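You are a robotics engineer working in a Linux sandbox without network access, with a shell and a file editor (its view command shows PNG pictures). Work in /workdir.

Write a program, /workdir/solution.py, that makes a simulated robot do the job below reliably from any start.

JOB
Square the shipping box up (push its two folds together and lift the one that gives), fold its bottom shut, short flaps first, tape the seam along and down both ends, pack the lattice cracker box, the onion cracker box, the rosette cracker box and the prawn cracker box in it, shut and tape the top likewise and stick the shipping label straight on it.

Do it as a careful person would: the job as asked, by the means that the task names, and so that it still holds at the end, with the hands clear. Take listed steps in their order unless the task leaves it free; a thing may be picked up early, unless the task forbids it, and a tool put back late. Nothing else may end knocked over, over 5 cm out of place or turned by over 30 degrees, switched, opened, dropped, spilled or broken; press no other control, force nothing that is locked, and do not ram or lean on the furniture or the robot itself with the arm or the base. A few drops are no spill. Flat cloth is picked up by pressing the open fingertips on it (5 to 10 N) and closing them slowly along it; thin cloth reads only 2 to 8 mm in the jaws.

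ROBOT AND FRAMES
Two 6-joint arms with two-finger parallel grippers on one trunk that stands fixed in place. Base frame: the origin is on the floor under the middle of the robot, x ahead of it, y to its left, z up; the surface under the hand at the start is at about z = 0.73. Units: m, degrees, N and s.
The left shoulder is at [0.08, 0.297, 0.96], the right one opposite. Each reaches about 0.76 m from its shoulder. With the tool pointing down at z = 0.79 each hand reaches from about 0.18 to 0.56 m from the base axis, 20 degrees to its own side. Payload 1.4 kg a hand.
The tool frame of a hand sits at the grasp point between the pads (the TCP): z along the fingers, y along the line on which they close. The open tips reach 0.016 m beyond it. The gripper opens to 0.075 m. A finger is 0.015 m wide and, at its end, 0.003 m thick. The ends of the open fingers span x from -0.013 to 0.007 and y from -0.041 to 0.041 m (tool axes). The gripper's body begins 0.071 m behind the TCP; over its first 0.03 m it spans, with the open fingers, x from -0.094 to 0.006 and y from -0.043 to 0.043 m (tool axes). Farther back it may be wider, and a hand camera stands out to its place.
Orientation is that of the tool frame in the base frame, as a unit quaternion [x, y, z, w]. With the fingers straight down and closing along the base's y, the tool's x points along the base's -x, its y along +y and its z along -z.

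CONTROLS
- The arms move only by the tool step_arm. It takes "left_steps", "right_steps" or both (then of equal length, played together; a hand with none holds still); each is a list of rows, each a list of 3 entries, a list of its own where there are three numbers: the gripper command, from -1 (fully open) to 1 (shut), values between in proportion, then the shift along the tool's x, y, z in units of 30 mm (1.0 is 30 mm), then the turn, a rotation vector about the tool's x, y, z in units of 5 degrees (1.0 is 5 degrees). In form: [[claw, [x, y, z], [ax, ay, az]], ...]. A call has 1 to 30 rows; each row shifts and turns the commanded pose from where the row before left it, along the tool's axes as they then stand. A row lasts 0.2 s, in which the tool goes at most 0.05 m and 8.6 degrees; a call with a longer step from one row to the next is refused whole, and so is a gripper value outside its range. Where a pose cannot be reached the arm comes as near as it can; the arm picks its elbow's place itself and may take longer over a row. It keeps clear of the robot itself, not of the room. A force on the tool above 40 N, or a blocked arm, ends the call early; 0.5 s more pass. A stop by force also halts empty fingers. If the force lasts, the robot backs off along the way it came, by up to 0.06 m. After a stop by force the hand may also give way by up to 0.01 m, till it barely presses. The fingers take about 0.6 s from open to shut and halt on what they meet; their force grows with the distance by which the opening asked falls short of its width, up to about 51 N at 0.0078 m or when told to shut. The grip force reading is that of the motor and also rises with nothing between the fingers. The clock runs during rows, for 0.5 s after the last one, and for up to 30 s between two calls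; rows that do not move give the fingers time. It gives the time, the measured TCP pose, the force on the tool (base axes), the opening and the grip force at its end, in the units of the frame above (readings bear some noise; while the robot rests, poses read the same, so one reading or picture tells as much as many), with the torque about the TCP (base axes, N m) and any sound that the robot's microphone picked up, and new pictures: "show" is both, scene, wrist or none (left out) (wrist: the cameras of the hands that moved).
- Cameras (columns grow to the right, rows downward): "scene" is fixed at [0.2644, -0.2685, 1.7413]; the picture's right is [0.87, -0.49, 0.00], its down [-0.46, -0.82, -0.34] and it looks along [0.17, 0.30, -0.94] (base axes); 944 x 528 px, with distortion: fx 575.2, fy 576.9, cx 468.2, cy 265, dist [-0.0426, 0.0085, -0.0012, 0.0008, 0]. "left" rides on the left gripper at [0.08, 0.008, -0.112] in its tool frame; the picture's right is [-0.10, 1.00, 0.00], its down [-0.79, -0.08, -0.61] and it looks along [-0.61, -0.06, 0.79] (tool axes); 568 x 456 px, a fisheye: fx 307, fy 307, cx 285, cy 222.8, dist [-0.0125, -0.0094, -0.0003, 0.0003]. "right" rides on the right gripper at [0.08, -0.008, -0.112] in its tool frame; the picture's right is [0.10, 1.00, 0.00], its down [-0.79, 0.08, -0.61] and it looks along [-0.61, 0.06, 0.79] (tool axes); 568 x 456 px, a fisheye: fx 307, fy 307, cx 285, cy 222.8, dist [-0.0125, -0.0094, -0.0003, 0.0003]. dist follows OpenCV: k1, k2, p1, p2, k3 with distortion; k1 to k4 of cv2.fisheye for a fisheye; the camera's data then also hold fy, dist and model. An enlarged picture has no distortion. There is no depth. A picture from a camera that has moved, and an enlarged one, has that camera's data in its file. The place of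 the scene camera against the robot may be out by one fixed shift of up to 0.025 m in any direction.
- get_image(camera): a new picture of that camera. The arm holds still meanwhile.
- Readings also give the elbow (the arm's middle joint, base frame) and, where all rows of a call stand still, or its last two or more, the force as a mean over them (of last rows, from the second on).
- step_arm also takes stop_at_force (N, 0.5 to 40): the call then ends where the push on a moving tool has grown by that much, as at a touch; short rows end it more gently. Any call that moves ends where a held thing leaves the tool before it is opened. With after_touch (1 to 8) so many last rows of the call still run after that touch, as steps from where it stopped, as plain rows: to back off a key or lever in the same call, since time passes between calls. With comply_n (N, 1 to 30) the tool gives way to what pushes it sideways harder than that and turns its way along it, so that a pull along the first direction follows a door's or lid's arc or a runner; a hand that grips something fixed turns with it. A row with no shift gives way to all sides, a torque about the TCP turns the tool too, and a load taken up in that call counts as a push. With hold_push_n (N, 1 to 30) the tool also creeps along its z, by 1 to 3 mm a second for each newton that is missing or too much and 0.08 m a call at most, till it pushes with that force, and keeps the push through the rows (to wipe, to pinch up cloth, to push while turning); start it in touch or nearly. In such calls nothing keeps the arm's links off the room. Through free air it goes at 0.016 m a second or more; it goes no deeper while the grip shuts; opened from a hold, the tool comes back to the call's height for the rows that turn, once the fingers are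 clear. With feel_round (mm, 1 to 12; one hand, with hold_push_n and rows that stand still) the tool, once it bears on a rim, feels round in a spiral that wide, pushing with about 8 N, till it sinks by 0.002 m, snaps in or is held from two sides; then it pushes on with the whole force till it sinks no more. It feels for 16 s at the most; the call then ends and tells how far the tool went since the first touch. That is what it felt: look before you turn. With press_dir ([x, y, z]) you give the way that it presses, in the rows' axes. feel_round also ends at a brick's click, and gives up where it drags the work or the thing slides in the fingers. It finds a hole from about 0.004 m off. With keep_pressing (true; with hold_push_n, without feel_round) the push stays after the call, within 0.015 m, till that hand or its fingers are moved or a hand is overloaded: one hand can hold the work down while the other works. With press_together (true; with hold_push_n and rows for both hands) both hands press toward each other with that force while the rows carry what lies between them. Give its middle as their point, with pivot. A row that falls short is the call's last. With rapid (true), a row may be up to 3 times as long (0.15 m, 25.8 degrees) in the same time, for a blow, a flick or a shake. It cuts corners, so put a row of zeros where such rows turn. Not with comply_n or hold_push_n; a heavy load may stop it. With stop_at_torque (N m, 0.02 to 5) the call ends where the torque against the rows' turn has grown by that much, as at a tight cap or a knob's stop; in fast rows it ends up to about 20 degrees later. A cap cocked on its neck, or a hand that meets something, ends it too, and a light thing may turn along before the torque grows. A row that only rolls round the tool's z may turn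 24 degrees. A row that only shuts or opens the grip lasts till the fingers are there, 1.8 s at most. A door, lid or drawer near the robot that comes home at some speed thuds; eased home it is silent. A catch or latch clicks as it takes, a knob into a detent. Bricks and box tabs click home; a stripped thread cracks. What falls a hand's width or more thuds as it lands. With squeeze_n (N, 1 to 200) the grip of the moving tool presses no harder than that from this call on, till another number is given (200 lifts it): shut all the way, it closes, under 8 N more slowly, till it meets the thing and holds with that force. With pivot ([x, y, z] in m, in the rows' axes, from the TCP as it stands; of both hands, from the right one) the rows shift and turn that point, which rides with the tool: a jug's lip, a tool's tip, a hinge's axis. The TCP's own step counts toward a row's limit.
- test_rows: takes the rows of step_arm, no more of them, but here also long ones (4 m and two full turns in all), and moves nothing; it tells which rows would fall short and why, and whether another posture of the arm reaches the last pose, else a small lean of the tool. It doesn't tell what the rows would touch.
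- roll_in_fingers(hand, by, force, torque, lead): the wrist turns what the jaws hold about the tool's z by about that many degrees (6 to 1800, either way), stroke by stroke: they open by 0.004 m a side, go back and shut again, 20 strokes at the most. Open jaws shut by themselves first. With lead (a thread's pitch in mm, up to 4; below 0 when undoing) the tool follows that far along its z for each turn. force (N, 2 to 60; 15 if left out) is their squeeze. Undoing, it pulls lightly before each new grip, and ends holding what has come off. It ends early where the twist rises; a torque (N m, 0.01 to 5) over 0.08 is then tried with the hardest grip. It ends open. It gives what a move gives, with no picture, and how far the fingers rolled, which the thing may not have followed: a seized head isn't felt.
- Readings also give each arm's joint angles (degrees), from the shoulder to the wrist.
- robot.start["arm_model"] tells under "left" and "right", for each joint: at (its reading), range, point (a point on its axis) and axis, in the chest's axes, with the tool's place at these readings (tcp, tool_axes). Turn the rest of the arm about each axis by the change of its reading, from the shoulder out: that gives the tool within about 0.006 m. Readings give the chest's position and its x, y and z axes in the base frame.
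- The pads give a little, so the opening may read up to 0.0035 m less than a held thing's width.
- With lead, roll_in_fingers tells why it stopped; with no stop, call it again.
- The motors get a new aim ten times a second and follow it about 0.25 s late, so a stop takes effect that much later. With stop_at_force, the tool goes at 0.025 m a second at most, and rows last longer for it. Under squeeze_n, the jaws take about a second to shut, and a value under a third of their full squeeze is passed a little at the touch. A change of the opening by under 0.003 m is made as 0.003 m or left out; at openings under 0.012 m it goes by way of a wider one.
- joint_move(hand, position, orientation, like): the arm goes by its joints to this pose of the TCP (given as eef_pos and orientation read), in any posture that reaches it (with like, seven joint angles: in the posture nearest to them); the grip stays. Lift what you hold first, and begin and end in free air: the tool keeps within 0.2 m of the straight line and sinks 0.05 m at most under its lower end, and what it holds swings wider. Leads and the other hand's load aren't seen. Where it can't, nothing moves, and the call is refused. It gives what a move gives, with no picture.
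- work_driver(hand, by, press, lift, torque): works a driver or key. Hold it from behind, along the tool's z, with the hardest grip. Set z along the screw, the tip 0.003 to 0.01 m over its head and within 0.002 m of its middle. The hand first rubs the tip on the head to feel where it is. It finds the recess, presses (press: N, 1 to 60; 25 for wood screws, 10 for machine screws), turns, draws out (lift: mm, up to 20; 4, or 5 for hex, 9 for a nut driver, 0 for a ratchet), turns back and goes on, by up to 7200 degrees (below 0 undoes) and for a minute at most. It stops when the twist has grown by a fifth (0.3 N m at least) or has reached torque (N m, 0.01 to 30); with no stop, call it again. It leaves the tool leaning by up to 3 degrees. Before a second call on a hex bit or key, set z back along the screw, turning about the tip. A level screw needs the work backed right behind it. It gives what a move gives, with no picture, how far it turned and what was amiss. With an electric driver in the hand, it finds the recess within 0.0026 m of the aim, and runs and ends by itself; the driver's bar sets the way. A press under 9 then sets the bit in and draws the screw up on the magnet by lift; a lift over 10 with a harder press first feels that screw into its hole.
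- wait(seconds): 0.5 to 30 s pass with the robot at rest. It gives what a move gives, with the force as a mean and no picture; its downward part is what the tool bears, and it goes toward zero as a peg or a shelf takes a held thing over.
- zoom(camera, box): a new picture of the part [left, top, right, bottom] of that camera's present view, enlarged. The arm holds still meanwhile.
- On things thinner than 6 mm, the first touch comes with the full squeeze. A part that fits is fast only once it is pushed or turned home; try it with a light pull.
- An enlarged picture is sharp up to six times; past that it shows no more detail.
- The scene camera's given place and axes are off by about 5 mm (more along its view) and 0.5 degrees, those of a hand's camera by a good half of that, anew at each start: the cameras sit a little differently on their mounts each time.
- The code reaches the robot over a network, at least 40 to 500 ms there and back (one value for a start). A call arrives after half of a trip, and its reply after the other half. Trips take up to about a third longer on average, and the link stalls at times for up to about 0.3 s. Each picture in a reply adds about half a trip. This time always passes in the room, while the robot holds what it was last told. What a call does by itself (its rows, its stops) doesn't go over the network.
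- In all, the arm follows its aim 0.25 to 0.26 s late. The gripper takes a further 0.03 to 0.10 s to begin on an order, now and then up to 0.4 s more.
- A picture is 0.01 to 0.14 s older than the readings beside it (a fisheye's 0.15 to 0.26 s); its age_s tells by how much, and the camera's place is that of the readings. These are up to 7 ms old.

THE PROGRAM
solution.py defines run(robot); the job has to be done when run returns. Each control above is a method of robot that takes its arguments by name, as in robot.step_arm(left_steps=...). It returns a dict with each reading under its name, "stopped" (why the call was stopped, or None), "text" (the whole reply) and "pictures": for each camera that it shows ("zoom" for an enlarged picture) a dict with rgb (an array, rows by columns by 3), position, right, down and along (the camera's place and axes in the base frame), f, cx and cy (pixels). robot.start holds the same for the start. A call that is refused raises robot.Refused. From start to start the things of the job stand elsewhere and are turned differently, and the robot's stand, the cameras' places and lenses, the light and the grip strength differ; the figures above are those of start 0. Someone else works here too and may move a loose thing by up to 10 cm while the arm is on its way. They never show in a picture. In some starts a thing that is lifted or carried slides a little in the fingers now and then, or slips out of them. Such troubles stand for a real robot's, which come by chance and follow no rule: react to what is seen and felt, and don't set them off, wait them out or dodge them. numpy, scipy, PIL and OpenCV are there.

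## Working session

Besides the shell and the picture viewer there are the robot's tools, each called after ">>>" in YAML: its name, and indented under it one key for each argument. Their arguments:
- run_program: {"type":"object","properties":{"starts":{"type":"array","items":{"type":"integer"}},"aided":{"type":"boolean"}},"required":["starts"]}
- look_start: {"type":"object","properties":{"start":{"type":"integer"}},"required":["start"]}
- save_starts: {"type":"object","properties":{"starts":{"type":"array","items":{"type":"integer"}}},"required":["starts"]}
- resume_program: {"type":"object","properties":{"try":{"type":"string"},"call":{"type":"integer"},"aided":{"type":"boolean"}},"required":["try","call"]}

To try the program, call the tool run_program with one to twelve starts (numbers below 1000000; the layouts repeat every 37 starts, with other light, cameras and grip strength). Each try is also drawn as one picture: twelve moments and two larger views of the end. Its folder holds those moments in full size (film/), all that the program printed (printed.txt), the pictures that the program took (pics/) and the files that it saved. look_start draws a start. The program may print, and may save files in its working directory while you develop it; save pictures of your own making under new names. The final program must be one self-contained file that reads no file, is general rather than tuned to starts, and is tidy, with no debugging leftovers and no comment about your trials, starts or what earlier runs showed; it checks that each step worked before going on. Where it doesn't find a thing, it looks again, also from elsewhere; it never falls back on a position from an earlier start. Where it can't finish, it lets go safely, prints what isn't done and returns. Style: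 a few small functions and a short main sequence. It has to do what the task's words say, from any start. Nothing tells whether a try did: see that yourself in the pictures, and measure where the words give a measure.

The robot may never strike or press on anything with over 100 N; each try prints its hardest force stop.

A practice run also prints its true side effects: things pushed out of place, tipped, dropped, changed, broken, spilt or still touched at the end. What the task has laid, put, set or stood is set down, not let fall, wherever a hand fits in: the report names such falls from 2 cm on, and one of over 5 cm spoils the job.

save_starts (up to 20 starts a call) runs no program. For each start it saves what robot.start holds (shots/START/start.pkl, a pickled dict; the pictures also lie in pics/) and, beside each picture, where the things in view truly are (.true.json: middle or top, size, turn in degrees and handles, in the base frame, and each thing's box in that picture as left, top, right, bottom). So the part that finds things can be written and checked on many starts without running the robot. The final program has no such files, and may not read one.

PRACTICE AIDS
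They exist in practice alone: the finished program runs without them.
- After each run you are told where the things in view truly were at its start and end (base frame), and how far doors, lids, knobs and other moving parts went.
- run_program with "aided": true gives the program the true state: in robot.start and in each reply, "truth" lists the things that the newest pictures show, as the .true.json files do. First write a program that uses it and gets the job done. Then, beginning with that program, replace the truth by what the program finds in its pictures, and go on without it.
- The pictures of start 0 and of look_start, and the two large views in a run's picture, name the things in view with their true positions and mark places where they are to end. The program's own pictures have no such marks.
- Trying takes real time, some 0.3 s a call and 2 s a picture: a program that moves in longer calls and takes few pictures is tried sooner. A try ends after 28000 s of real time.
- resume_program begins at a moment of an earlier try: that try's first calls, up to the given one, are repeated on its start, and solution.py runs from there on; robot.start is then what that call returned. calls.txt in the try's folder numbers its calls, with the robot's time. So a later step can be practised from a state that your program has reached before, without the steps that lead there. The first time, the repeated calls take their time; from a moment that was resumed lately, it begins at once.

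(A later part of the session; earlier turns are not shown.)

```bash
cd /workdir; cat src/a_geometry.py src/b_arms.py
```

```text
"""Squares up a shipping box, closes and tapes its bottom, packs it, closes and tapes its top and labels it.

Lengths are in metres, angles in degrees, and poses are 4 x 4 matrices in the base frame. In the box's own
frames x runs along the seam, from its left end to its right end, and y points away from the robot.
"""
import copy
import itertools

import cv2
import numpy as np
from scipy.optimize import least_squares
from scipy.spatial.transform import Rotation

X, Y, Z = EYE = np.eye(3)
TABLE = 0.73
OPEN = 0.075
RANDOM = np.random.default_rng(0)


class Trouble(Exception):
    """A step did not have the effect that it should have."""


def check(condition, complaint):
    if not condition:
        raise Trouble(complaint)


# ---------------------------------------------------------------- geometry

def length(v):
    return np.linalg.norm(v, axis=-1)


def unit(v):
    return np.asarray(v, float) / length(v)[..., None]


def grid(*axes):
    return np.stack(np.meshgrid(*axes, indexing="ij"), -1).reshape(-1, len(axes)).astype(float)


def spin(axis, angle):
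    """Rotation about coordinate axis 0, 1 or 2; angle may be an array."""
    t, i, j = np.radians(angle), (axis + 1) % 3, (axis + 2) % 3
    R = np.zeros(np.shape(t) + (3, 3))
    R[..., axis, axis] = 1
    R[..., i, i] = R[..., j, j] = np.cos(t)
    R[..., j, i], R[..., i, j] = np.sin(t), -np.sin(t)
    return R


def toward(heading):
    return spin(2, heading)[..., 0]


def heading_of(T):
    return np.degrees(np.arctan2(T[..., 1, 0], T[..., 0, 0]))


def wrapped(angle, period=360):
    return (angle + period / 2) % period - period / 2


def pose(p=(0, 0, 0), R=EYE):
    T = np.zeros(np.broadcast_shapes(np.shape(p)[:-1], np.shape(R)[:-2]) + (4, 4))
    T[..., :3, :3], T[..., :3, 3], T[..., 3, 3] = R, p, 1
    return T


def level(spot, z):
    """The level frame at height z over a spot (x, y, heading)."""
    spot = np.asarray(spot, float)
    return pose(spot * [1, 1, 0] + z * Z, spin(2, spot[..., 2]))


def spot_of(T):
    return np.array([T[0, 3], T[1, 3], heading_of(T)])


def shifted(T, d):
    return pose(T[..., :3, 3] + d, T[..., :3, :3])


def raised(T, dz):
    return shifted(T, dz * Z)


def backed(T, distance):
    return shifted(T, -distance * T[..., :3, 2])


def nudged(T, change):
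    return pose(T[..., :3, 3] + change[..., 3:], Rotation.from_rotvec(change[..., :3], degrees=True).as_matrix() @ T[..., :3, :3])


def difference(A, B):
    """The change that nudges B into A."""
    turn = Rotation.from_matrix((A @ inverse(B))[..., :3, :3]).as_rotvec(degrees=True)
    return np.concatenate([turn, (A - B)[..., :3, 3]], -1)


def blend(A, B, share):
    return nudged(A, share * difference(B, A))


def inverse(T):
    return np.linalg.inv(T)


def place(T, P):
    """A point, or rows of points, of the frame or frames T in the base frame."""
    if np.ndim(P) == 1:
        return T[..., :3, :3] @ P + T[..., :3, 3]
    return P @ np.swapaxes(T[..., :3, :3], -1, -2) + T[..., None, :3, 3]


def frame(z, x):
    y = unit(np.cross(z, x))
    return np.array([np.cross(y, unit(z)), y, unit(z)]).T


def down(heading=0, pitch=0):
    """Fingers down, then swung by pitch toward the heading."""
    return spin(2, heading) @ spin(1, -np.asarray(pitch)) @ np.diag([-1., 1, -1])


def tip_at(p, R, x=-0.003):
    """The tool pose that has the end of the fingers, at x across their width, at p."""
    return pose(np.asarray(p) - R @ [x, 0, 0.016], R)


def goal_in(frames, goal):
    """A goal is a pose, or a pose and the force with which to push there; returns both in the base frame."""
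    T, force = goal if isinstance(goal, tuple) else (goal, 0 * Z)
    return frames @ T, frames[..., :3, :3] @ force


def block_gap(centres, radii, block):
    """Distances of spheres from a block, which is a frame and three half sizes."""
    T, half = block
    d = np.abs((centres - T[..., None, :3, 3]) @ T[..., :3, :3]) - half
    return length(np.maximum(d, 0)) + np.minimum(d.max(-1), 0) - radii


# ---------------------------------------------------------------- the arms

LIMITS = np.array([[-148, -88, 28.8, -88, 2, -118], [148, 118, 175, 88, 178, 118]])
STIFFNESS = np.array([80, 80, 80, 10, 10, 10])
WRIST = np.array([0.044, 0, 0.1665])
FINGER = [(0.003, 0.012, 0.004), (-0.009, 0.012, 0.004), (0.002, -0.025, 0.005), (-0.045, -0.025, 0.005),
          (0, -0.055, 0.007), (-0.07, -0.052, 0.006)]
PALM = [(x, y, -0.086, 0.016) for y in (-0.028, 0.028) for x in (-0.079, -0.044, -0.009)] + [
    (-0.044, 0, -0.122, 0.036), (-0.044, 0, -0.1665, 0.04), (0.03, 0, -0.122, 0.012), (0.085, 0, -0.118, 0.022)]
TRUNK = (pose((0, 0, 0.89)), np.array([0.13, 0.36, 0.02]))
STRAIGHT_EDGE, SLANTED_EDGE = 0.007, -0.013


class Arm:
    """One arm. Angles and poses are the true ones: what the motors read plus the offsets found by the camera."""

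    def __init__(self, name, side):
        self.name, self.side = name, side
        self.axis = np.array([0.06, 0.3 * side, 0.96])
        self.offset, self.lag, self.miss = np.zeros((3, 6))
        self.jaws = self.width = OPEN
        self.q = self.aim = self.mount = None
        self.adrift = False
        self.carry(None)

    def carry(self, spheres, weight=0., centre=(0, 0, 0), tip=(0, 0, 0.016)):
        """Notes what the hand holds, and the point at which it pushes on things."""
        self.held = np.zeros((0, 4)) if spheres is None else np.array(spheres)
        self.weight, self.centre, self.tip = weight, np.array(centre), np.array(tip)

    @property
    def pose(self):
        return self.fk(self.q)

    def links(self, q):
        """The joints' places, their axes and the tool pose."""
        s, R, p, places, axes = self.side, EYE, self.axis, [], []
        chain = ((2, -s, (0.02, 0, 0)), (1, 1, (0, 0, 0.264)), (1, 1, (-0.06, 0, 0.245)),
                 (1, 1, (0, 0, 0.074)), (0, -s, (0, 0, 0)), (2, -s, WRIST))
        for i, (axis, sign, step) in enumerate(chain):
            R = R @ spin(axis, sign * (q[..., i] - 90 * (i == 4)))
            places.append(p + 0 * R[..., 0])
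            axes.append(sign * R[..., axis])
            p = p + R @ step
        return np.stack(places, -2), np.stack(axes, -2), pose(p, R)

    def fk(self, q):
        return self.links(q)[2]

    def ik(self, T):
        """Joint angles for a pose; out of reach, the elbow's angle runs on below its limit."""
        R, angle = T[..., :3, :3], lambda y, x: np.degrees(np.arctan2(y, x))
        wrist = T[..., :3, 3] - R @ WRIST - self.axis
        swing = angle(wrist[..., 1], wrist[..., 0])
        M = spin(2, -swing) @ R
        pitch = (angle(M[..., 0, 2], M[..., 2, 2]) + 45) % 360 - 45
        yaw = np.degrees(np.arcsin(np.clip(-M[..., 1, 2], -1, 1)))
        M = spin(0, -yaw) @ spin(1, -pitch) @ M
        r = length(wrist[..., :2]) - 0.02 - 0.074 * np.sin(np.radians(pitch))
        z = wrist[..., 2] - 0.074 * np.cos(np.radians(pitch))
        a, b = 0.264, np.hypot(0.06, 0.245)
        cosine = (r * r + z * z - a * a - b * b) / (2 * a * b)
        bend = np.arccos(np.clip(cosine, -1, 1))
        shoulder = angle(r, z) - angle(b * np.sin(bend), a + b * np.cos(bend))
        elbow = np.degrees(bend) + angle(0.06, 0.245)
        return np.stack([-self.side * swing, shoulder, elbow - 100 * np.maximum(cosine - 1, 0), pitch - shoulder - elbow,
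                         90 - self.side * yaw, -self.side * angle(M[..., 1, 0], M[..., 0, 0])], -1)

    def margin(self, T, force=None):
        """Degrees that are left to the nearest joint limit."""
        q = (self.ik(T) if force is None else self.pushing(T, force)) - self.offset
        return np.minimum(q - LIMITS[0], LIMITS[1] - q).min(-1)

    def pushing(self, T, force):
        """The aim at which the soft joints bear the load and push with this force at pose T."""
        q = self.ik(T)
        places, axes, _ = self.links(q)
        moment = sum(np.cross(place(T, point)[..., None, :] - places, np.asarray(push)[..., None, :])
                     for push, point in ((force, self.tip), (self.weight * Z, self.centre)))
        return q + np.degrees((axes * moment).sum(-1) / STIFFNESS)

    def as_read(self, T):
        """The nearest pose within the joints' limits, as the motors count it."""
        q = self.ik(T) - self.offset
        check(self.margin(T) > -15, "the %s hand cannot reach far enough" % self.name)
        return self.fk(np.clip(q, LIMITS[0] - [-1, -1, 5, -1, -1, -1], LIMITS[1] - 1))

    def spheres(self, T=None, width=None):
        """Centres and radii of spheres that cover the hand, the arm and what it holds."""
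        T, y = self.pose if T is None else T, (self.width if width is None else width) / 2 + 0.002
        hand = np.vstack([[(x, s * y, z, r) for s in (-1, 1) for x, z, r in FINGER], PALM])
        places, axes, _ = self.links(self.ik(T))
        shoulder, elbow, knuckle, wrist = (places[..., i, :] for i in (1, 2, 3, 4))
        arm = [wrist + 0.07 * self.side * axes[..., 4, :], knuckle + 0.04 * self.side * axes[..., 4, :]]
        arm += [shoulder + k * (elbow - shoulder) for k in (0.3, 0.65, 1)]
        arm += [elbow + k * (knuckle - elbow) for k in (0.25, 0.5, 0.75, 1)]
        centres = np.concatenate([place(T, hand[:, :3]), np.stack(arm, -2), place(T, self.held[:, :3])], -2)
        return centres, np.r_[hand[:, 3], [0.034] * 2, [0.045] * 3, [0.04] * 4, self.held[:, 3]]

    def clearance(self, T, blocks, width=None, other=None, floor=TABLE):
        centres, radii = self.spheres(T, width)
        gap = centres[..., 2] - radii - floor
        for block in blocks:
            gap = np.minimum(gap, block_gap(centres, radii, block))
        gap = np.minimum(gap, block_gap(centres, np.where(np.isin(range(len(radii)), (24, 25)), -1, radii), TRUNK))
        if other is not None:
            gap = np.minimum(gap, (length(centres[..., None, :] - other[0]) - other[1]).min(-1) - radii - 0.02)
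        return gap.min(-1)

    def ease(self, frames, goal, blocks, width=0.06, floor=TABLE - 0.04):
        """For a goal in each of the frames, the joints' margin or, if that is less, the clearance in steps of 2 mm."""
        T, force = goal_in(frames, goal)
        score = self.margin(T, force)
        near = score > -10
        score[near] = np.minimum(score[near], 500 * self.clearance(T[near], blocks, width, floor=floor))
        return score

    def easiest(self, within, poses, blocks, width=0.06, floor=TABLE - 0.04, cost=0.):
        """The easiest of several poses in a frame, or the first that is easy enough, and its score."""
        score = self.ease(within, poses, blocks, width, floor)
        best = (np.minimum(score, 10) - cost).argmax()
        return poses[best], score[best]

    def route(self, goal, blocks, other):
        """Poses that lead to the goal by two via points of the joints, clear of the blocks and the other arm."""
        ends = np.array([self.aim, goal])
        first, last = self.ik(ends)
        width, share = max(self.width, self.jaws), np.linspace(0, 1, 13)[1:, None]
        room = self.clearance(ends, blocks, width, other) - 0.003

        def cost(vias):
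            knots = np.concatenate([np.tile(first, (len(vias), 1, 1)), vias, np.tile(last, (len(vias), 1, 1))], 1)
            T = self.fk((knots[:, :-1, None] * (1 - share) + knots[:, 1:, None] * share).reshape(len(vias), -1, 6))
            P = T[..., :3, 3]
            need = np.minimum(0.035, (room + 0.3 * length(P[:, :, None] - ends[:, :3, 3])).min(-1))
            lack = np.maximum(need - self.clearance(T, blocks, width, other), 0).max(1)
            way = length(np.diff(P, axis=1)).sum(1) + np.abs(np.diff(knots, axis=1)).max(-1).sum(1) / 400
            return 100 * lack + way, lack, T

        vias = np.array([[first + (last - first) * k / 3 for k in (1, 2)]])
        costs, lack, T = cost(vias)
        for count, spread in enumerate((30, 30, 15, 15, 8, 40, 20, 10)):
            if lack[costs.argmin()] < (0.004 if count > 4 else 1e-6 if count == 0 else -1):
                break
            noise = RANDOM.normal(size=(60, 2, 6)) * spread * [0.6, 0.7, 0.7, 1, 1, 1] * (np.arange(60) > 0)[:, None, None]
            vias = np.clip(vias[[costs.argmin()]] + noise, LIMITS[0] + self.offset + 6, LIMITS[1] + self.offset - 6)
            costs, lack, T = cost(vias)
        return list(T[costs.argmin(), 2::3])


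class Rig:
    """Moves the two arms."""

    def __init__(self, robot):
        self.robot, self.heard = robot, ""
        self.left, self.right = self.arms = Arm("left", 1), Arm("right", -1)
        self.read(robot.start)
        for arm in self.arms:
            arm.aim, arm.mount = arm.pose, inverse(arm.pose) @ camera_pose(robot.start["pictures"][arm.name])

    def other(self, arm):
        return self.left if arm is self.right else self.right

    def read(self, reply):
        self.heard += " " + str(reply.get("heard") or "")
        for arm in self.arms:
            T = pose(reply[arm.name + "_eef_pos"], Rotation.from_quat(reply[arm.name + "_orientation"]).as_matrix())
            arm.q, arm.width = arm.ik(T) + arm.offset, reply[arm.name + "_grip_width"]

    def play(self, ways, speed=0.03, turn=6, hold=0, **options):
        """Takes the arms' aims through the poses of their ways, together."""
        aims = {arm: [arm.aim] for arm in ways}
        for i in range(max(map(len, ways.values()))):
            legs = {arm: (aims[arm][-1], way[min(i, len(way) - 1)]) for arm, way in ways.items()}
            changes = [difference(*leg) for leg in legs.values()]
            rows = int(np.ceil(max(max(length(d[:3]) / turn, length(d[3:]) / speed, 1e-3) for d in changes)))
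            for arm, leg in legs.items():
                aims[arm] += [blend(*leg, (k + 1) / rows) for k in range(rows)]
        aims = {arm: way[1:] + way[-1:] * hold for arm, way in aims.items()}
        while any(aims.values()):
            done = self.send({arm: way[:30] for arm, way in aims.items()}, options)
            aims = {arm: way[done:] for arm, way in aims.items()}

    def send(self, ways, options):
        """One call of step_arm; returns how many of its rows are done with."""
        steps = {}
        for arm, way in ways.items():
            T = np.array([arm.as_read(aim) for aim in [arm.aim] + way])
            D = inverse(T[:-1]) @ T[1:]
            turns = Rotation.from_matrix(D[:, :3, :3]).as_rotvec(degrees=True)
            options = dict(options, rapid=True) if length(turns).max() > 8.5 or length(D[:, :3, 3]).max() > 0.049 else options
            steps[arm.name + "_steps"] = [[1 - 2 * arm.jaws / OPEN, list(d / 0.03), list(w / 5)] for d, w in zip(D[:, :3, 3], turns)]
        try:
            reply = self.robot.step_arm(**steps, **options)
        except self.robot.Refused as refusal:
            raise Trouble("a move was refused: %s" % refusal)
        self.read(reply)
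        for arm, way in ways.items():
            lost = reply["stopped"] or arm.name + " hand out of reach" in reply["text"]
            arm.aim, arm.adrift = (arm.pose, True) if lost else (way[-1], arm.adrift)
        if not reply["stopped"]:
            return 30
        check("left the tool" in reply["stopped"], reply["stopped"])
        return 1 + int(np.argmin(sum(length(np.array(way)[:, :3, 3] - arm.pose[:3, 3]) for arm, way in ways.items())))

    def go(self, goals, within=pose(), learn=0., slack=0.04, touching=(), **options):
        """Moves through one goal or a list of goals for each arm, and returns the larger miss.

        With learn, that share of the last miss is added to the aim, up to slack, to make up for the joints'
        friction. For an arm that is touching a surface, the miss along its push is left out of that.
        """
        ways, last = {}, {}
        for arm, way in goals.items():
            way = [goal_in(within, goal) for goal in (way if isinstance(way, list) else [way])]
            arm.lag = arm.lag + learn * arm.miss if learn else np.zeros(6)
            T = way[-1][0]
            arm.lag *= min(1, slack / max(length(arm.fk(arm.ik(T) + arm.lag)[:3, 3] - T[:3, 3]), 1e-6))
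            arm.lag = np.clip(arm.lag, -15, 15)
            ways[arm], last[arm] = [arm.fk(arm.pushing(T, force) + arm.lag) for T, force in way], way[-1]
        self.play(ways, **options)
        errors = []
        for arm, (T, force) in last.items():
            error = place(T, arm.tip) - place(arm.pose, arm.tip)
            if arm in touching:
                depth = error @ unit(force) * unit(force)
                T, error = shifted(T, -depth), error - depth
            arm.miss = arm.ik(T) - arm.q
            errors.append(length(error))
        return max(errors)

    def settle(self, goals, within=pose(), tries=2, tolerance=0.005, learn=1., speed=0.012, **options):
        """Goes to the goals and corrects the aim until the hands are there."""
        for _ in range(tries):
            error = self.go(goals, within, learn, speed=speed, **options)
            if error < tolerance:
                break
        return error

    def grip(self, arm, width, rows=3, **options):
        arm.jaws = width
        self.play({arm: [arm.aim]}, hold=rows, **options)

    def transit(self, arm, goal, blocks, width=None, speed=0.04):
        """Goes to a pose in free air by a way that keeps clear of things."""
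        arm.jaws = arm.jaws if width is None else width
        self.go({arm: arm.route(goal, blocks, self.other(arm).spheres())}, speed=speed, turn=speed * 180)
        if arm.adrift and not len(arm.held):
            T, q = arm.as_read(arm.aim), arm.ik(arm.aim) - arm.offset
            try:
                self.read(self.robot.joint_move(hand=arm.name, position=list(T[:3, 3]), like=list(np.insert(q, 2, 0)),
                                                orientation=list(Rotation.from_matrix(T[:3, :3]).as_quat())))
            except self.robot.Refused:
                return
            arm.adrift, arm.miss = False, arm.ik(goal) - arm.q
```

```bash
cd /workdir; cat src/c_vision.py src/d_scene.py
```

```text
# ---------------------------------------------------------------- seeing
# A model is an array of faces, each (middle, half side, half side), and the colour that each face has.

def ramp(v, zero, one):
    return np.clip((v - zero) / (one - zero), 0, 1)


COLOURS = dict(  # of a = ln(red / green), b = ln(green / blue) and v = ln(brightness), each less the table's
    card=lambda a, b, v: ramp(a + 0.5 * b, 0.1, 0.2) * ramp(b, -0.02, 0.06),
    table=lambda a, b, v: ramp(abs(a), 0.12, 0.08) * ramp(b - a, -0.035, -0.01) * ramp(b, 0.25, 0.15) * ramp(v, -0.9, -0.6),
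    beyond=lambda a, b, v: 1 - COLOURS["table"](a, b, v),
    paper=lambda a, b, v: ramp(b - a, -0.04, -0.07) * ramp(abs(a + 0.035), 0.085, 0.05) * ramp(v, -0.8, -0.6),
    band=lambda a, b, v: ramp(b - a, -0.04, -0.08) * ramp(abs(a - 0.11), 0.24, 0.17) * ramp(b, 0.03, -0.02) * ramp(v, -1, -0.7),
    lattice=lambda a, b, v: ramp(a + b, 0.55, 0.8) * ramp(b - 0.5 * a, 0, 0.1),
    onion=lambda a, b, v: ramp(b - a, 0.2, 0.45) * ramp(a, 0, -0.1),
    rosette=lambda a, b, v: ramp(a - b, 0.3, 0.5) * ramp(b, -0.05, -0.15),
    prawn=lambda a, b, v: ramp(-a - b, 0.35, 0.6) * ramp(b, -0.1, -0.25),
    red=lambda a, b, v: ramp(a - np.maximum(b, -2 * b), 0.3, 0.5),
    roll=lambda a, b, v: ramp(a + b, 0.4, 0.6) * ramp(b - 0.5 * a, 0, 0.1),
    dark=lambda a, b, v: ramp(v, -0.7, -1) * ramp(np.hypot(a, b), 0.27, 0.2))


def camera_pose(picture):
    u, _, v = np.linalg.svd(np.array([picture["right"], picture["down"], picture["along"]]).T)
    return pose(picture["position"], u @ v)


class View:
    """A picture, its camera's pose, how uncertain that is, and which pixels the robot leaves free."""

    def __init__(self, picture, T, spread, tone=0.):
        self.picture, self.T, self.spread = picture, T, np.repeat(spread, 3)
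        logs = np.log(cv2.GaussianBlur(picture["rgb"].astype(np.float32), (0, 0), 1.1) + 4)
        self.tones = np.stack([logs[..., 0] - logs[..., 1], logs[..., 1] - logs[..., 2], logs.mean(-1)], -1) - np.float32(tone)
        self.size = np.array(logs.shape[1::-1])
        self.free = np.ones(logs.shape[:2], np.float32)

    def pixels(self, P):
        """Where points, given in the camera's frame, show in the picture."""
        p = self.picture
        k = p.get("dist", np.zeros(5))
        if p.get("model") == "fisheye":
            r = length(P[:, :2]) + 1e-12
            t = np.arctan2(r, P[:, 2])
            xy = P[:, :2] * (t * np.polyval(np.r_[k[::-1], 1], t * t) / r)[:, None]
        else:
            xy = np.clip(P[:, :2] / np.maximum(P[:, 2:], 1e-3), -1.6, 1.6)
            r = (xy * xy).sum(1, keepdims=True)
            xy = xy * (1 + k[0] * r + k[1] * r * r + 2 * xy @ [[k[3]], [k[2]]]) + r * [k[3], k[2]]
        return xy * [p["f"], p.get("fy", p["f"])] + [p["cx"], p["cy"]]

    def hide(self, points):
        P = place(inverse(self.T), points)
        P = P[P[:, 2] > 0.1 * length(P)]
        if len(P) > 2:
            cv2.fillConvexPoly(self.free, cv2.convexHull(self.pixels(P).astype(np.int32)), 0)

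    def hide_arm(self, arm, own):
        """Marks what an arm covers; of the camera's own arm, the gripper and the rim of the lens."""
        centres, radii = arm.spheres()
        parts = [range(18), (18, 19, 22, 23), (20, 21), (24, 25, 26), range(26, 31)] * (not own) + [range(31, len(radii))]
        ball = unit(grid(*[(-1, 1e-3, 1)] * 3))
        for part in map(list, parts):
            self.hide((centres[part, None] + (radii[part, None, None] + 0.012 * (not own)) * ball).reshape(-1, 3))
        if own:
            gap = arm.width / 2
            hulls = [[(x, side * y, z) for back, z, thick in ((-0.015, 0.018, 0.006), (-0.055, -0.025, 0.014), (-0.094, -0.07, 0.03))
                      for x in (0.009, back) for y in (gap - 0.003, gap + thick)] for side in (1, -1)]
            for P in map(np.array, hulls + [grid((0.008, -0.094), (-0.05, 0.05), (-0.069, -0.11))]):
                self.hide(place(self.T @ inverse(arm.mount), ((2 * P[:, None] + P) / 3).reshape(-1, 3)))
            v, u = np.indices(self.free.shape)
            self.free *= np.hypot(u - self.picture["cx"], v - self.picture["cy"]) < 295

    def colour(self, name):
        return COLOURS[name](*np.moveaxis(self.tones, -1, 0)).astype(np.float32)

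    def usable(self, colours):
        """Dark pixels count as hidden by the robot unless something dark is sought."""
        return self.free if "dark" in colours else self.free * (1 - self.colour("dark"))

    def layers(self, colours):
        return [self.colour(name) for name in colours] + [self.tones[..., 2].copy(), self.usable(colours)]


def moved(T, faces):
    out = faces @ T[:3, :3].T
    out[:, 0] += T[:3, 3]
    return out


def first_hit(faces, rays):
    """For each ray from the origin, the face that it meets first, or -1."""
    k = np.linalg.inv(faces.transpose(0, 2, 1) + 1e-9 * EYE) @ rays.T
    inside = (np.abs(k[:, 1:]) < k[:, :1]).all(1)
    return np.where(inside.any(0), np.where(inside, k[:, 0], 0).argmax(0), -1)


def border(faces, step):
    """Points round each face: its number, the weights of its three rows, and the row that runs along there."""
    rows = []
    for (k, face), i, side in itertools.product(enumerate(faces), (1, 2), (-1, 1)):
        n = int(np.clip(2 * length(face[i]) / step, 2, 24))
        along = np.c_[(np.arange(n) + 0.5) / n * 2 - 1, np.full(n, side)]
        rows.append(np.c_[np.full(n, k), np.ones(n), np.roll(along, i - 1, 1), np.full(n, i)])
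    rows = np.vstack(rows)
    return rows[:, 0].astype(int), rows[:, 1:4], rows[:, 4].astype(int)


class Edges:
    """The borders of a model that one view shows, and how their pixels move with the model's parameters."""

    def __init__(self, view, shapes, step, colour, spacing):
        faces = shapes[0]
        k, weights, row = border(faces, spacing)
        P, along = np.einsum("ni,nij->nj", weights, faces[k]), unit(faces[k, row])
        inward = unit(np.cross(P, along))
        inward *= 0.0015 * np.sign(((faces[k, 0] - P) * inward).sum(1, keepdims=True))
        uv = view.pixels(P)
        seen = (first_hit(faces, P + inward) == k) & (P[:, 2] > 0.02) & ((uv > 2) & (uv < view.size - 3)).all(1)
        k, weights, P, along, inward, uv = (v[seen] for v in (k, weights, P, along, inward, uv))
        behind = first_hit(faces, P - inward)
        self.view, self.uv, self.face, self.colour = view, uv, k, colour[k]
        self.outline = (behind < 0) | (colour[behind] != colour[k])
        normal = unit((view.pixels(P + 1e-3 * along) - uv)[:, ::-1] * [1, -1] + 1e-12)
        across = ((view.pixels(P + inward) - uv) * normal).sum(1)
        self.normal, self.scale = normal * np.sign(across)[:, None], np.abs(across) / 0.0015 + 1
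        self.motion = np.stack([(view.pixels(np.einsum("ni,nij->nj", weights, s[k])) - uv) / step for s in shapes[1:]], -1)
        self.slope = np.einsum("ni,nip->np", self.normal, self.motion)

    def strength(self, uv, layers, gap):
        """How much the pixels uv look like these borders."""
        def sample(p):
            p = np.clip(p, 0, self.view.size - 1).astype(np.float32)
            values = np.array([cv2.remap(layer, p, None, cv2.INTER_LINEAR) for layer in layers])
            return np.take_along_axis(values, self.colour[None, None], 0)[0], values[-2], values[-1]

        (inside, light, free), (outside, shade, free_too) = sample(uv + gap * self.normal), sample(uv - gap * self.normal)
        crease = 0.4 * inside * np.minimum(np.abs(light - shade) / 0.15, 1)
        return np.minimum(free, free_too) * np.where(self.outline, inside - outside, crease)


class Fit:
    """Fits shape(x), an array of faces, to views, starting at most reach off.

    Leaves x, the nudges of the cameras, the covariance of both, how many points of the outline were found,
    and their share of those that should have been.
    """

    def __init__(self, shape, colours, guess, spread, views, reach=0.02, spacing=0.012):
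        self.shape, self.views, self.spacing, self.n = shape, views, spacing, len(guess)
        names = sorted(set(colours))
        self.colour = np.array([names.index(name) for name in colours])
        self.guess = np.r_[guess, np.zeros(6 * len(views))]
        self.spread = np.concatenate([spread] + [view.spread for view in views])
        self.state, self.information = np.zeros(len(self.guess)), np.eye(len(self.guess))
        self.layers = {view: view.layers(names) for view in views}
        while reach > 0.002:
            self.scatter(reach)
            reach *= 0.55
        for window in (0.005, 0.004, 0.003, 0.002):
            self.polish(window)
        values = self.guess + self.state * self.spread
        self.x, self.nudges = values[:self.n], values[self.n:].reshape(-1, 6)
        self.covariance = np.linalg.inv(self.information) * np.outer(self.spread, self.spread)

    def edges(self):
        values = self.guess + self.spread * (self.state + 1e-3 * np.eye(len(self.state) + 1, len(self.state), -1))
        shapes = [self.shape(v[:self.n]) for v in values[:self.n + 1]]
        found = []
        for i, view in enumerate(self.views):
            own = self.n + 6 * i + np.arange(6)
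            eyes = [inverse(nudged(view.T, values[j, own])) for j in np.r_[0, own + 1]]
            edge = Edges(view, [moved(eyes[0], s) for s in shapes] + [moved(eye, shapes[0]) for eye in eyes[1:]],
                         1e-3, self.colour, self.spacing)
            columns = np.eye(len(self.state))[np.r_[np.arange(self.n), own]]
            edge.motion, edge.slope = edge.motion @ columns, edge.slope @ columns
            found += [edge] * (len(edge.uv) > 3)
        return found

    def scatter(self, reach):
        """Tries random changes of about this size on blurred pictures and keeps the best."""
        edges = self.edges()
        if not edges:
            return
        slope = np.vstack([e.slope / e.scale[:, None] for e in edges])
        stiffness, modes = np.linalg.eigh(slope.T @ slope / len(slope) * 4 / reach ** 2)
        modes = modes / np.sqrt(1 + np.abs(stiffness)) * (stiffness > 0.05)
        gaps = [max(1.2, 0.3 * reach * np.median(e.scale)) for e in edges]
        blurred = [[cv2.GaussianBlur(m, (0, 0), 0.7 * gap) for m in self.layers[e.view]] for e, gap in zip(edges, gaps)]
        best = np.zeros(len(self.state))
        for size in (1, 0.6, 0.35):
            tries = best + size * RANDOM.normal(size=(300, len(best))) @ modes.T * (np.arange(300) > 0)[:, None]
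            score = sum(e.strength(e.uv + np.moveaxis(e.motion @ tries.T, -1, 0), layers, gap).sum(1)
                        for e, layers, gap in zip(edges, blurred, gaps))
            best = tries[np.argsort(0.004 * len(slope) * ((self.state + tries) ** 2).sum(1) - score)[:8]].mean(0)
        self.state += best

    def polish(self, window):
        """Pulls each border point to the strongest edge beside it, by weighted least squares."""
        self.information, pull = np.eye(len(self.state)), -self.state
        self.hits, self.sought = np.zeros((2, len(self.colour)))
        for e in self.edges():
            offsets = np.linspace(-1, 1, 25)[:, None] * np.maximum(window * e.scale, 2)
            strength = e.strength(e.uv + offsets[..., None] * e.normal, self.layers[e.view], 1.5)
            peak = np.maximum(strength - 0.7 * strength.max(0), 0) + 1e-9
            offset, noise = (peak * offsets).sum(0) / peak.sum(0), 0.7 + 0.001 * e.scale
            weight = np.maximum(strength.max(0), 0) / (1 + (offset / noise / 1.5) ** 2) / noise ** 2 / 3
            self.information += e.slope.T @ (weight[:, None] * e.slope)
            pull = pull + e.slope.T @ (weight * offset)
            u, v = np.clip(e.uv + np.array([[[-3]], [[3]]]) * e.normal, 0, e.view.size - 1).astype(int).T
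            counts = e.outline & (self.layers[e.view][-1][v, u].min(1) > 0.5)
            np.add.at(self.sought, e.face, counts)
            np.add.at(self.hits, e.face, counts & (strength.max(0) > 0.3))
        self.state += np.linalg.solve(self.information, pull)
        self.share = self.hits.sum() / (self.sought.sum() + 5)


def search(views, model, z, spots, penalty=1., samples=120):
    """The spot at which the model's colours, seen from above, match the views best, and the mean match."""
    faces, colours = model
    area, eye, cell, corner = length(np.cross(faces[:, 1], faces[:, 2])), np.array([-0.1, 0.01, 2]), 0.004, [-0.3, -1.2]
    k = RANDOM.choice(len(faces), 3000, p=area / area.sum())
    P = np.einsum("ni,nij->nj", np.c_[np.ones(len(k)), RANDOM.uniform(-1, 1, (len(k), 2))], faces[k])
    top = np.flatnonzero(first_hit(moved(pose(-eye), faces), P - eye) == k)[:samples]
    groups = [(colours[face], round(height / 0.03)) for face, height in zip(k[top], P[top, 2])]
    cells, total = grid(range(400), range(500), [0]) * cell + (corner + [0]), np.zeros(len(spots))
    for group in sorted(set(groups)):
        Q, match = P[top][[g == group for g in groups]], 0
        for view in views:
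            C = place(inverse(view.T), cells + (z + Q[:, 2].mean()) * Z)
            uv = np.where(C[:, 2:] > 0.3 * length(C)[:, None], view.pixels(C), -9).astype(np.float32)
            evidence = ((1 + penalty) * view.colour(group[0]) - penalty) * view.usable(colours)
            match = match + cv2.remap(evidence, uv.reshape(400, 500, 2), None, cv2.INTER_LINEAR)
        match = cv2.GaussianBlur(np.clip(match, -1, 1), (0, 0), 1.0)
        ij = np.round((spin(2, spots[:, 2])[:, :2, :2] @ Q[:, :2].T + (spots[:, :2] - corner)[..., None]) / cell).astype(int)
        total += match[np.clip(ij[:, 0], 0, 399), np.clip(ij[:, 1], 0, 499)].sum(1)
    return spots[total.argmax()], total.max() / len(top)


# ---------------------------------------------------------------- the things' shapes

def brick(half, centre=(0, 0, 0)):
    H = np.diag(half)
    return np.array([[s * H[i] + centre, H[i - 1], H[i - 2]] for i in range(3) for s in (1, -1)])


def sheet(x, y, half_x, half_y, z=0.):
    return np.array([[(x, y, z), half_x * X, half_y * Y]])


def disc(centre, radius):
    return np.array([[centre + 1e-6 * k * Z, radius * toward(30 * k), 0.268 * radius * toward(30 * k + 90)] for k in range(6)])


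def model(*parts):
    return np.vstack([faces for faces, _ in parts]), [colour for faces, colour in parts for _ in faces]


def carton(shear=90, upper=(0, 0, 0, 0), lower=(0, 0, 0, 0)):
    """The box's faces: for the left, right, near and far wall in turn, the wall, its upper and its lower flap."""
    across, faces = toward(shear), []
    walls = ((-0.111 * X, -across, 0.081, 0.047), (0.111 * X, across, 0.081, 0.047),
             (-0.081 * across, X, 0.111, 0.051), (0.081 * across, -X, 0.111, 0.051))
    for (middle, run, half, hinge), *angles in zip(walls, upper, lower):
        faces.append([middle, half * run, hinge * Z])
        for end, (along, inward, _) in zip((Z, -Z), toward(angles)):
            out = 0.04 * (along * end + inward * np.cross(Z, run))
            faces.append([middle + hinge * end + out, (half - 0.003) * run, out])
    return np.array(faces)


def cracker_model(colour):
    return model((np.delete(brick((0.0425, 0.027, 0.019)), 4, 0), colour), (sheet(0, -0.0065, 0.0425, 0.0205, 0.019), colour),
                 (sheet(0, 0.0205, 0.0425, 0.0065, 0.019), "band"))


def rim(x, y):
    return np.vstack([sheet(s * x, 0, 0.03, y) for s in (1, -1)] + [sheet(0, s * y, x, 0.03) for s in (1, -1)])


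CRACKERS = ("lattice", "onion", "rosette", "prawn")
HUB, ROLLER = np.array([0.1225, 0.022, 0]), np.array([0.229, -0.036, 0])
DRUM = np.array([[HUB + 0.054 * toward(a), 0.0145 * toward(a + 90), 0.025 * Z] for a in range(0, 360, 30)])
LEAF = 0.149 * spin(1, 27)[:, 2]
LYING = pose(R=spin(0, 90))
TABLE_RIM = model((rim(0.33, 0.57), "table"), (rim(0.39, 0.63), "beyond"))
THINGS = dict(  # model, height of its frame, and the middle and half sizes of the room that it takes
    table=(model((sheet(0, 0, 0.362, 0.603), "table")), TABLE, (0, 0, -0.02), (0.36, 0.6, 0.02)),
    leaflet=(model(([[LEAF, 0.21 * Y, LEAF]], "paper")), TABLE, (0.1, 0, 0.13), (0.105, 0.215, 0.14)),
    flat=(model((moved(LYING, carton(2)), "card")), 0.7365, (0, 0, 0), (0.192, 0.13, 0.006)),
    label=(model((sheet(0, 0, 0.057, 0.038), "paper"), (brick((0.055, 0.06, 0.037), (0.03, 0, -0.038)), "dark")),
           0.805, (0.015, 0, -0.037), (0.073, 0.061, 0.038)),
    gun=(model((brick((0.064, 0.012, 0.016)), "red"), (disc(HUB + 0.026 * Z, 0.036), "red"),
               (disc(HUB + 0.025 * Z, 0.054), "roll"), (DRUM, "roll")), 0.759, (0.09, 0.012, 0), (0.156, 0.066, 0.03)),
    **{name: (cracker_model(name), 0.749, (0, 0, 0), (0.0425, 0.027, 0.019)) for name in CRACKERS})


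# ---------------------------------------------------------------- what is where

class Scene:
    """The cameras' calibration and the frames of the things on the table."""

    def __init__(self, rig):
        self.rig, self.at, self.tone, self.box = rig, {}, {}, None
        self.eye, self.eye_spread = camera_pose(rig.robot.start["pictures"]["scene"]), (0.5, 0.012)

    def blocks(self, *but):
        """The room that the things and the two walls beside the table take."""
        blocks = [(T @ pose(THINGS[name][2]), np.array(THINGS[name][3]))
                  for name, T in self.at.items() if name not in but + ("table",)]
        walls = [((0, 0.72, 0.5), (1.5, 0.1, 1)), ((0.48, 0, 0.5), (0.1, 1.5, 1))] * ("table" in self.at)
        blocks += self.box.blocks() if self.box and "box" not in but else []
        return blocks + [(self.at["table"] @ pose(p), np.array(half)) for p, half in walls]

    def rate(self, frames, outline, goals, but=()):
        """Scores frames of a thing by its room on the table and by how easy the hands' goals at it are.

        A goal may hold several poses, of which the easiest counts.
        """
        blocks, P = self.blocks(*but), place(frames, outline) * [1, 1, 0] + 0.75 * Z
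        inside = -block_gap(P, 0, (self.at["table"], np.array([0.362, 0.603, 1])))
        score = 500 * np.min([block_gap(P, 0, block) for block in blocks] + [inside + 0.03], (0, 2))
        for arm, goal in goals:
            good = score > -10
            score[good] = np.minimum(score[good], arm.ease(frames[good, None], goal, blocks, 0.04).max(-1))
        return score

    def views(self, target):
        """Pictures from the scene camera and from each hand whose camera faces the target."""
        arms = [arm for arm in self.rig.arms if unit(place(inverse(arm.pose @ arm.mount), target))[2] > 0.6]
        return [self.view(arm) for arm in [None] + arms]

    def transit(self, arm, goal, width=None, but=(), **options):
        self.rig.transit(arm, goal, self.blocks(*but), width, **options)

    def view(self, arm=None, spread=(0.6, 0.0025)):
        """A new picture from a hand's camera or, with no arm, from the scene camera."""
        name = arm.name if arm else "scene"
        picture = self.rig.robot.get_image(camera=name)["pictures"][name]
        view = View(picture, arm.pose @ arm.mount if arm else self.eye, spread if arm else self.eye_spread, self.tone.get(name, 0.))
        for each in self.rig.arms:
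            view.hide_arm(each, each is arm)
        return view

    def balance(self, name, views):
        """Takes the tone of the bare table as a camera's zero."""
        tones = []
        for view in views:
            uv = view.pixels(place(inverse(view.T), grid(np.arange(0.36, 0.62, 0.005), np.arange(-0.5, 0.2, 0.005), [TABLE])))
            u, v = uv[((uv > 0) & (uv < view.size)).all(1)].astype(int).T
            tones += list(view.tones[v, u][view.free[v, u] > 0.5])
        tones = np.array([t for t in tones if t[1] - t[0] > 0.05])
        check(len(tones) > 100, "the %s camera does not show the table" % name)
        self.tone[name] = np.median(tones[tones[:, 2] > np.percentile(tones[:, 2], 90) - 0.3], 0)
        for view in views:
            view.tones -= self.tone[name]

    def everywhere(self, name):
        """The spots on the table at which a thing may lie."""
        if name == "leaflet":
            spots = grid(np.arange(-0.05, 0.19, 0.015), np.arange(-0.3, 0.3, 0.015), range(-25, 26, 5))
        else:
            step, turn = dict(flat=(0.025, 10), gun=(0.018, 9)).get(name, (0.014, 24))
            spots = grid(np.arange(-0.38, 0.3, step), np.arange(-0.6, 0.6, step), range(-180, 180, turn))
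        return np.c_[place(self.at["table"], spots * [1, 1, 0])[:, :2], spots[:, 2] + heading_of(self.at["table"])]

    def find(self, name, views, spots=None):
        """Looks for a thing at the spots, or all over the table, and notes its frame if it shows well enough."""
        (faces, colours), z = THINGS[name][:2]
        penalty, reach = (0.6, 0.035) if name == "leaflet" else (1, 0.012)
        spot, _ = search(views, (faces, colours), z, self.everywhere(name) if spots is None else spots, penalty)
        near = grid(*[np.linspace(-1, 1, 7)] * 3) * [0.018, 0.018, 15]
        spot, match = search(views, (faces, colours), z, spot + np.vstack([near, near + [0, 0, 180 * (name in CRACKERS)]]), penalty)
        fit = Fit(lambda x: moved(level(x, z), faces), colours, spot, (0.02, 0.02, 15), views, reach, 0.008)
        if match < 0.25 or fit.share < 0.5 or fit.covariance[2, 2] > 2 ** 2:
            return False
        self.at[name] = level(fit.x, z)
        if name == "flat" and self.slit_shade(views, 1) > self.slit_shade(views, -1):
            self.at[name] = level(fit.x + [0, 0, 180], z)
        return True

    def recheck(self, name):
        """Looks at a thing again before it is touched, and returns how far it is from where it was."""
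        before = self.at[name]
        views = self.views(before[:3, 3])
        near = grid(*[np.linspace(-1, 1, 5)] * 3) * [0.015, 0.015, 8] + spot_of(before)
        around = grid(*[np.arange(-0.13, 0.13, 0.013)] * 2, range(-180, 180, 12)) + spot_of(before)
        self.find(name, views, near) or self.find(name, views, around) or self.seek(name)
        change = difference(self.at[name], before)
        return length(change[3:]) + length(change[:3]) / 600

    def slit_shade(self, views, side):
        """How dark it is where the flat box's upper flaps would part; that is nearer to the fold that stays down."""
        shade = 0
        for view in views:
            lines = grid(np.arange(0.018, 0.043, 0.002) * side, np.r_[-0.12:-0.06:0.01, 0.07:0.13:0.01], [0.002])
            u, v = np.clip(view.pixels(place(inverse(view.T) @ self.at["flat"], lines)), 0, view.size - 1).astype(int).T
            light, seen = view.tones[v, u, 2].reshape(13, -1), (view.free[v, u] > 0.5).reshape(13, -1).all(0)
            shade += ((light.max(0) - light.min(0)) * seen).sum()
        return shade

    def find_table(self, view):
        """Finds the table, and from its known size the scene camera's height and tilt."""
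        spot, match = search([view], TABLE_RIM, TABLE, grid(np.arange(0.3, 0.85, 0.02), np.arange(-0.55, 0.1, 0.02), range(-60, 20, 3)), 1, 400)
        faces, colours = THINGS["table"][0]
        fit = Fit(lambda x: moved(level(x, TABLE), faces), colours, spot, (0.04, 0.04, 4), [view], 0.04, 0.02)
        check(fit.share > 0.4, "the table was not found")
        self.at["table"] = level(fit.x, TABLE)

    def whole(self, names):
        """A model of the named things as they stand."""
        return model(*[(moved(self.at[n], faces[None]), colour) for n in names for faces, colour in zip(*THINGS[n][0])])

    def refine(self, views):
        """Fits all known things to the views at once; the first view is the scene camera's, which is corrected too."""
        names = list(self.at)
        fit = Fit(lambda x: np.vstack([moved(level(spot, THINGS[n][1]), THINGS[n][0][0]) for n, spot in zip(names, x.reshape(-1, 3))]),
                  self.whole(names)[1], np.concatenate([spot_of(self.at[n]) for n in names]), (0.02, 0.02, 5) * len(names), views, 0)
        self.at = {n: level(spot, THINGS[n][1]) for n, spot in zip(names, fit.x.reshape(-1, 3))}
        self.eye = views[0].T = nudged(views[0].T, fit.nudges[0])

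    def postures(self, arm, count, targets):
        """Unlike poses of a hand from which its camera shows the targets."""
        share = RANDOM.uniform(size=(6, 3000))
        R = down(arm.side * (45 - 135 * share[0]), 65 * share[1]) @ spin(2, 220 * share[2] - 110)
        T = pose(np.c_[0.15 + 0.4 * share[3], arm.side * (0.55 * share[4] - 0.1), 0.9 + 0.12 * share[5]], R)
        rays = unit(place(inverse(T @ arm.mount), np.array(targets)))
        T = T[(arm.margin(T) > 10) & (rays[..., 2].min(-1) > 0.7) & (rays[..., 1].max(-1) < 0.25)]
        T = T[arm.clearance(T, self.blocks(), OPEN, self.rig.other(arm).spheres(), 0.8) > 0.05]
        check(len(T), "the %s hand has no room to look" % arm.name)
        q, chosen = arm.ik(T), [0]
        while len(chosen) < count:
            chosen.append(length(q[:, None] - q[chosen]).min(1).argmax())
        return T[sorted(set(chosen), key=lambda i: q[i, 5])]

    def calibrate(self, shots):
        """Finds the joints' offsets, the cameras' seats and the scene camera's place from hand pictures of known things."""
        faces, colours = self.whole([n for n in self.at if n != "leaflet"])
        spread = np.r_[([2] * 5 + [3] + [0.3] * 3 + [0.003] * 3) * 2, 0.012, 0.012, 0.4]
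        seats, z = {arm: arm.mount for arm in self.rig.arms}, np.zeros(27)

        def predicted(z, arm, q):
            own = (z * spread)[12 * (arm.side < 0):][:12]
            return inverse(level((z * spread)[24:], 0)) @ arm.fk(q + own[:6]) @ seats[arm] @ nudged(pose(), own[6:])

        for reach, start in ((0.04, (3, 0.012)), (0.012, (1, 0.005))):
            sights = []
            for arm, q, view in shots:
                view.T, view.spread = predicted(z, arm, q), np.repeat(start, 3)
                fit = Fit(lambda x: faces, colours, [], [], [view], reach, 0.02)
                weight = np.linalg.cholesky(np.linalg.inv(fit.covariance + np.diag(np.repeat((0.35, 0.0015), 3) ** 2))).T
                sights += [(arm, q, nudged(view.T, fit.nudges[0]), weight)] * bool(fit.share > 0.55)
            z = least_squares(lambda z: np.concatenate([z] + [w @ difference(predicted(z, arm, q), T) for arm, q, T, w in sights]),
                              z, loss="soft_l1", f_scale=1.5, max_nfev=10).x
        world = level((z * spread)[24:], 0)
        self.eye, self.at = world @ self.eye, {name: world @ T for name, T in self.at.items()}
        for arm, q, view in shots:
            view.T, view.spread = world @ predicted(z, arm, q), np.repeat((0.6, 0.0025), 3)
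        for arm, own in zip(self.rig.arms, (z * spread)[:24].reshape(2, 12)):
            check(sum(sight[0] is arm for sight in sights) > 1, "the %s camera does not show the things" % arm.name)
            arm.offset, arm.mount = own[:6], seats[arm] @ nudged(pose(), own[6:])
            arm.q, arm.aim = arm.q + arm.offset, arm.fk(arm.ik(arm.aim) + arm.offset)

    def park(self, arm):
        """Folds an arm up out of the way."""
        goal = arm.fk(np.array([5 if arm.side > 0 else -65, -35, 110, 65, 90, 0]))
        self.rig.transit(arm, goal, self.blocks() + [(pose((0.5, 0, TABLE)), np.array([1, 1, 0.085]))] * ("flat" not in self.at))

    def survey(self):
        """Finds everything, and calibrates the arms and cameras on the way."""
        for arm in self.rig.arms:
            self.park(arm)
        overview = self.view()
        self.balance("scene", [overview])
        self.find_table(overview)
        for name in list(THINGS)[1:]:
            self.find(name, [overview])
        self.refine([overview])
        self.eye_spread, shots = (0.08, 0.001), []
        centre = self.at["flat"][:3, 3] if "flat" in self.at else place(self.at["table"], (-0.2, 0, 0))
        for arm in self.rig.arms:
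            targets = [centre, place(self.at["table"], (-0.2, 0.3 * arm.side if arm.side > 0 else 0.1, 0))]
            for T in self.postures(arm, 6, targets):
                self.rig.transit(arm, T, self.blocks() + [(pose((0.5, 0, TABLE)), np.array([1, 1, 0.085]))])
                self.rig.grip(arm, OPEN, 1)
                shots.append((arm, arm.q, self.view(arm)))
            self.balance(arm.name, [view for owner, _, view in shots if owner is arm])
            self.park(arm)
        self.calibrate(shots)
        overview.T, overview.spread = self.eye, np.repeat(self.eye_spread, 3)
        views = [overview] + [view for _, _, view in shots]
        for name in sorted(set(THINGS) - set(self.at)):
            self.find(name, views) or self.seek(name)
        self.refine(views)

    def seek(self, name):
        """Looks for a thing again, from the scene camera and with the hands over one part of the table after another."""
        for arm, across in ((self.rig.right, -0.4), (self.rig.left, 0.4), (self.rig.right, -0.1), (self.rig.left, 0.1)):
            if len(arm.held) == 0:
                views = []
                for T in self.postures(arm, 2, [place(self.at["table"], (-0.2, across, 0))]):
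                    self.rig.transit(arm, T, self.blocks(name))
                    views.append(self.view(arm))
                self.park(arm)
                if self.find(name, views + [self.view()]):
                    return
        raise Trouble("the %s was not found" % name)
```

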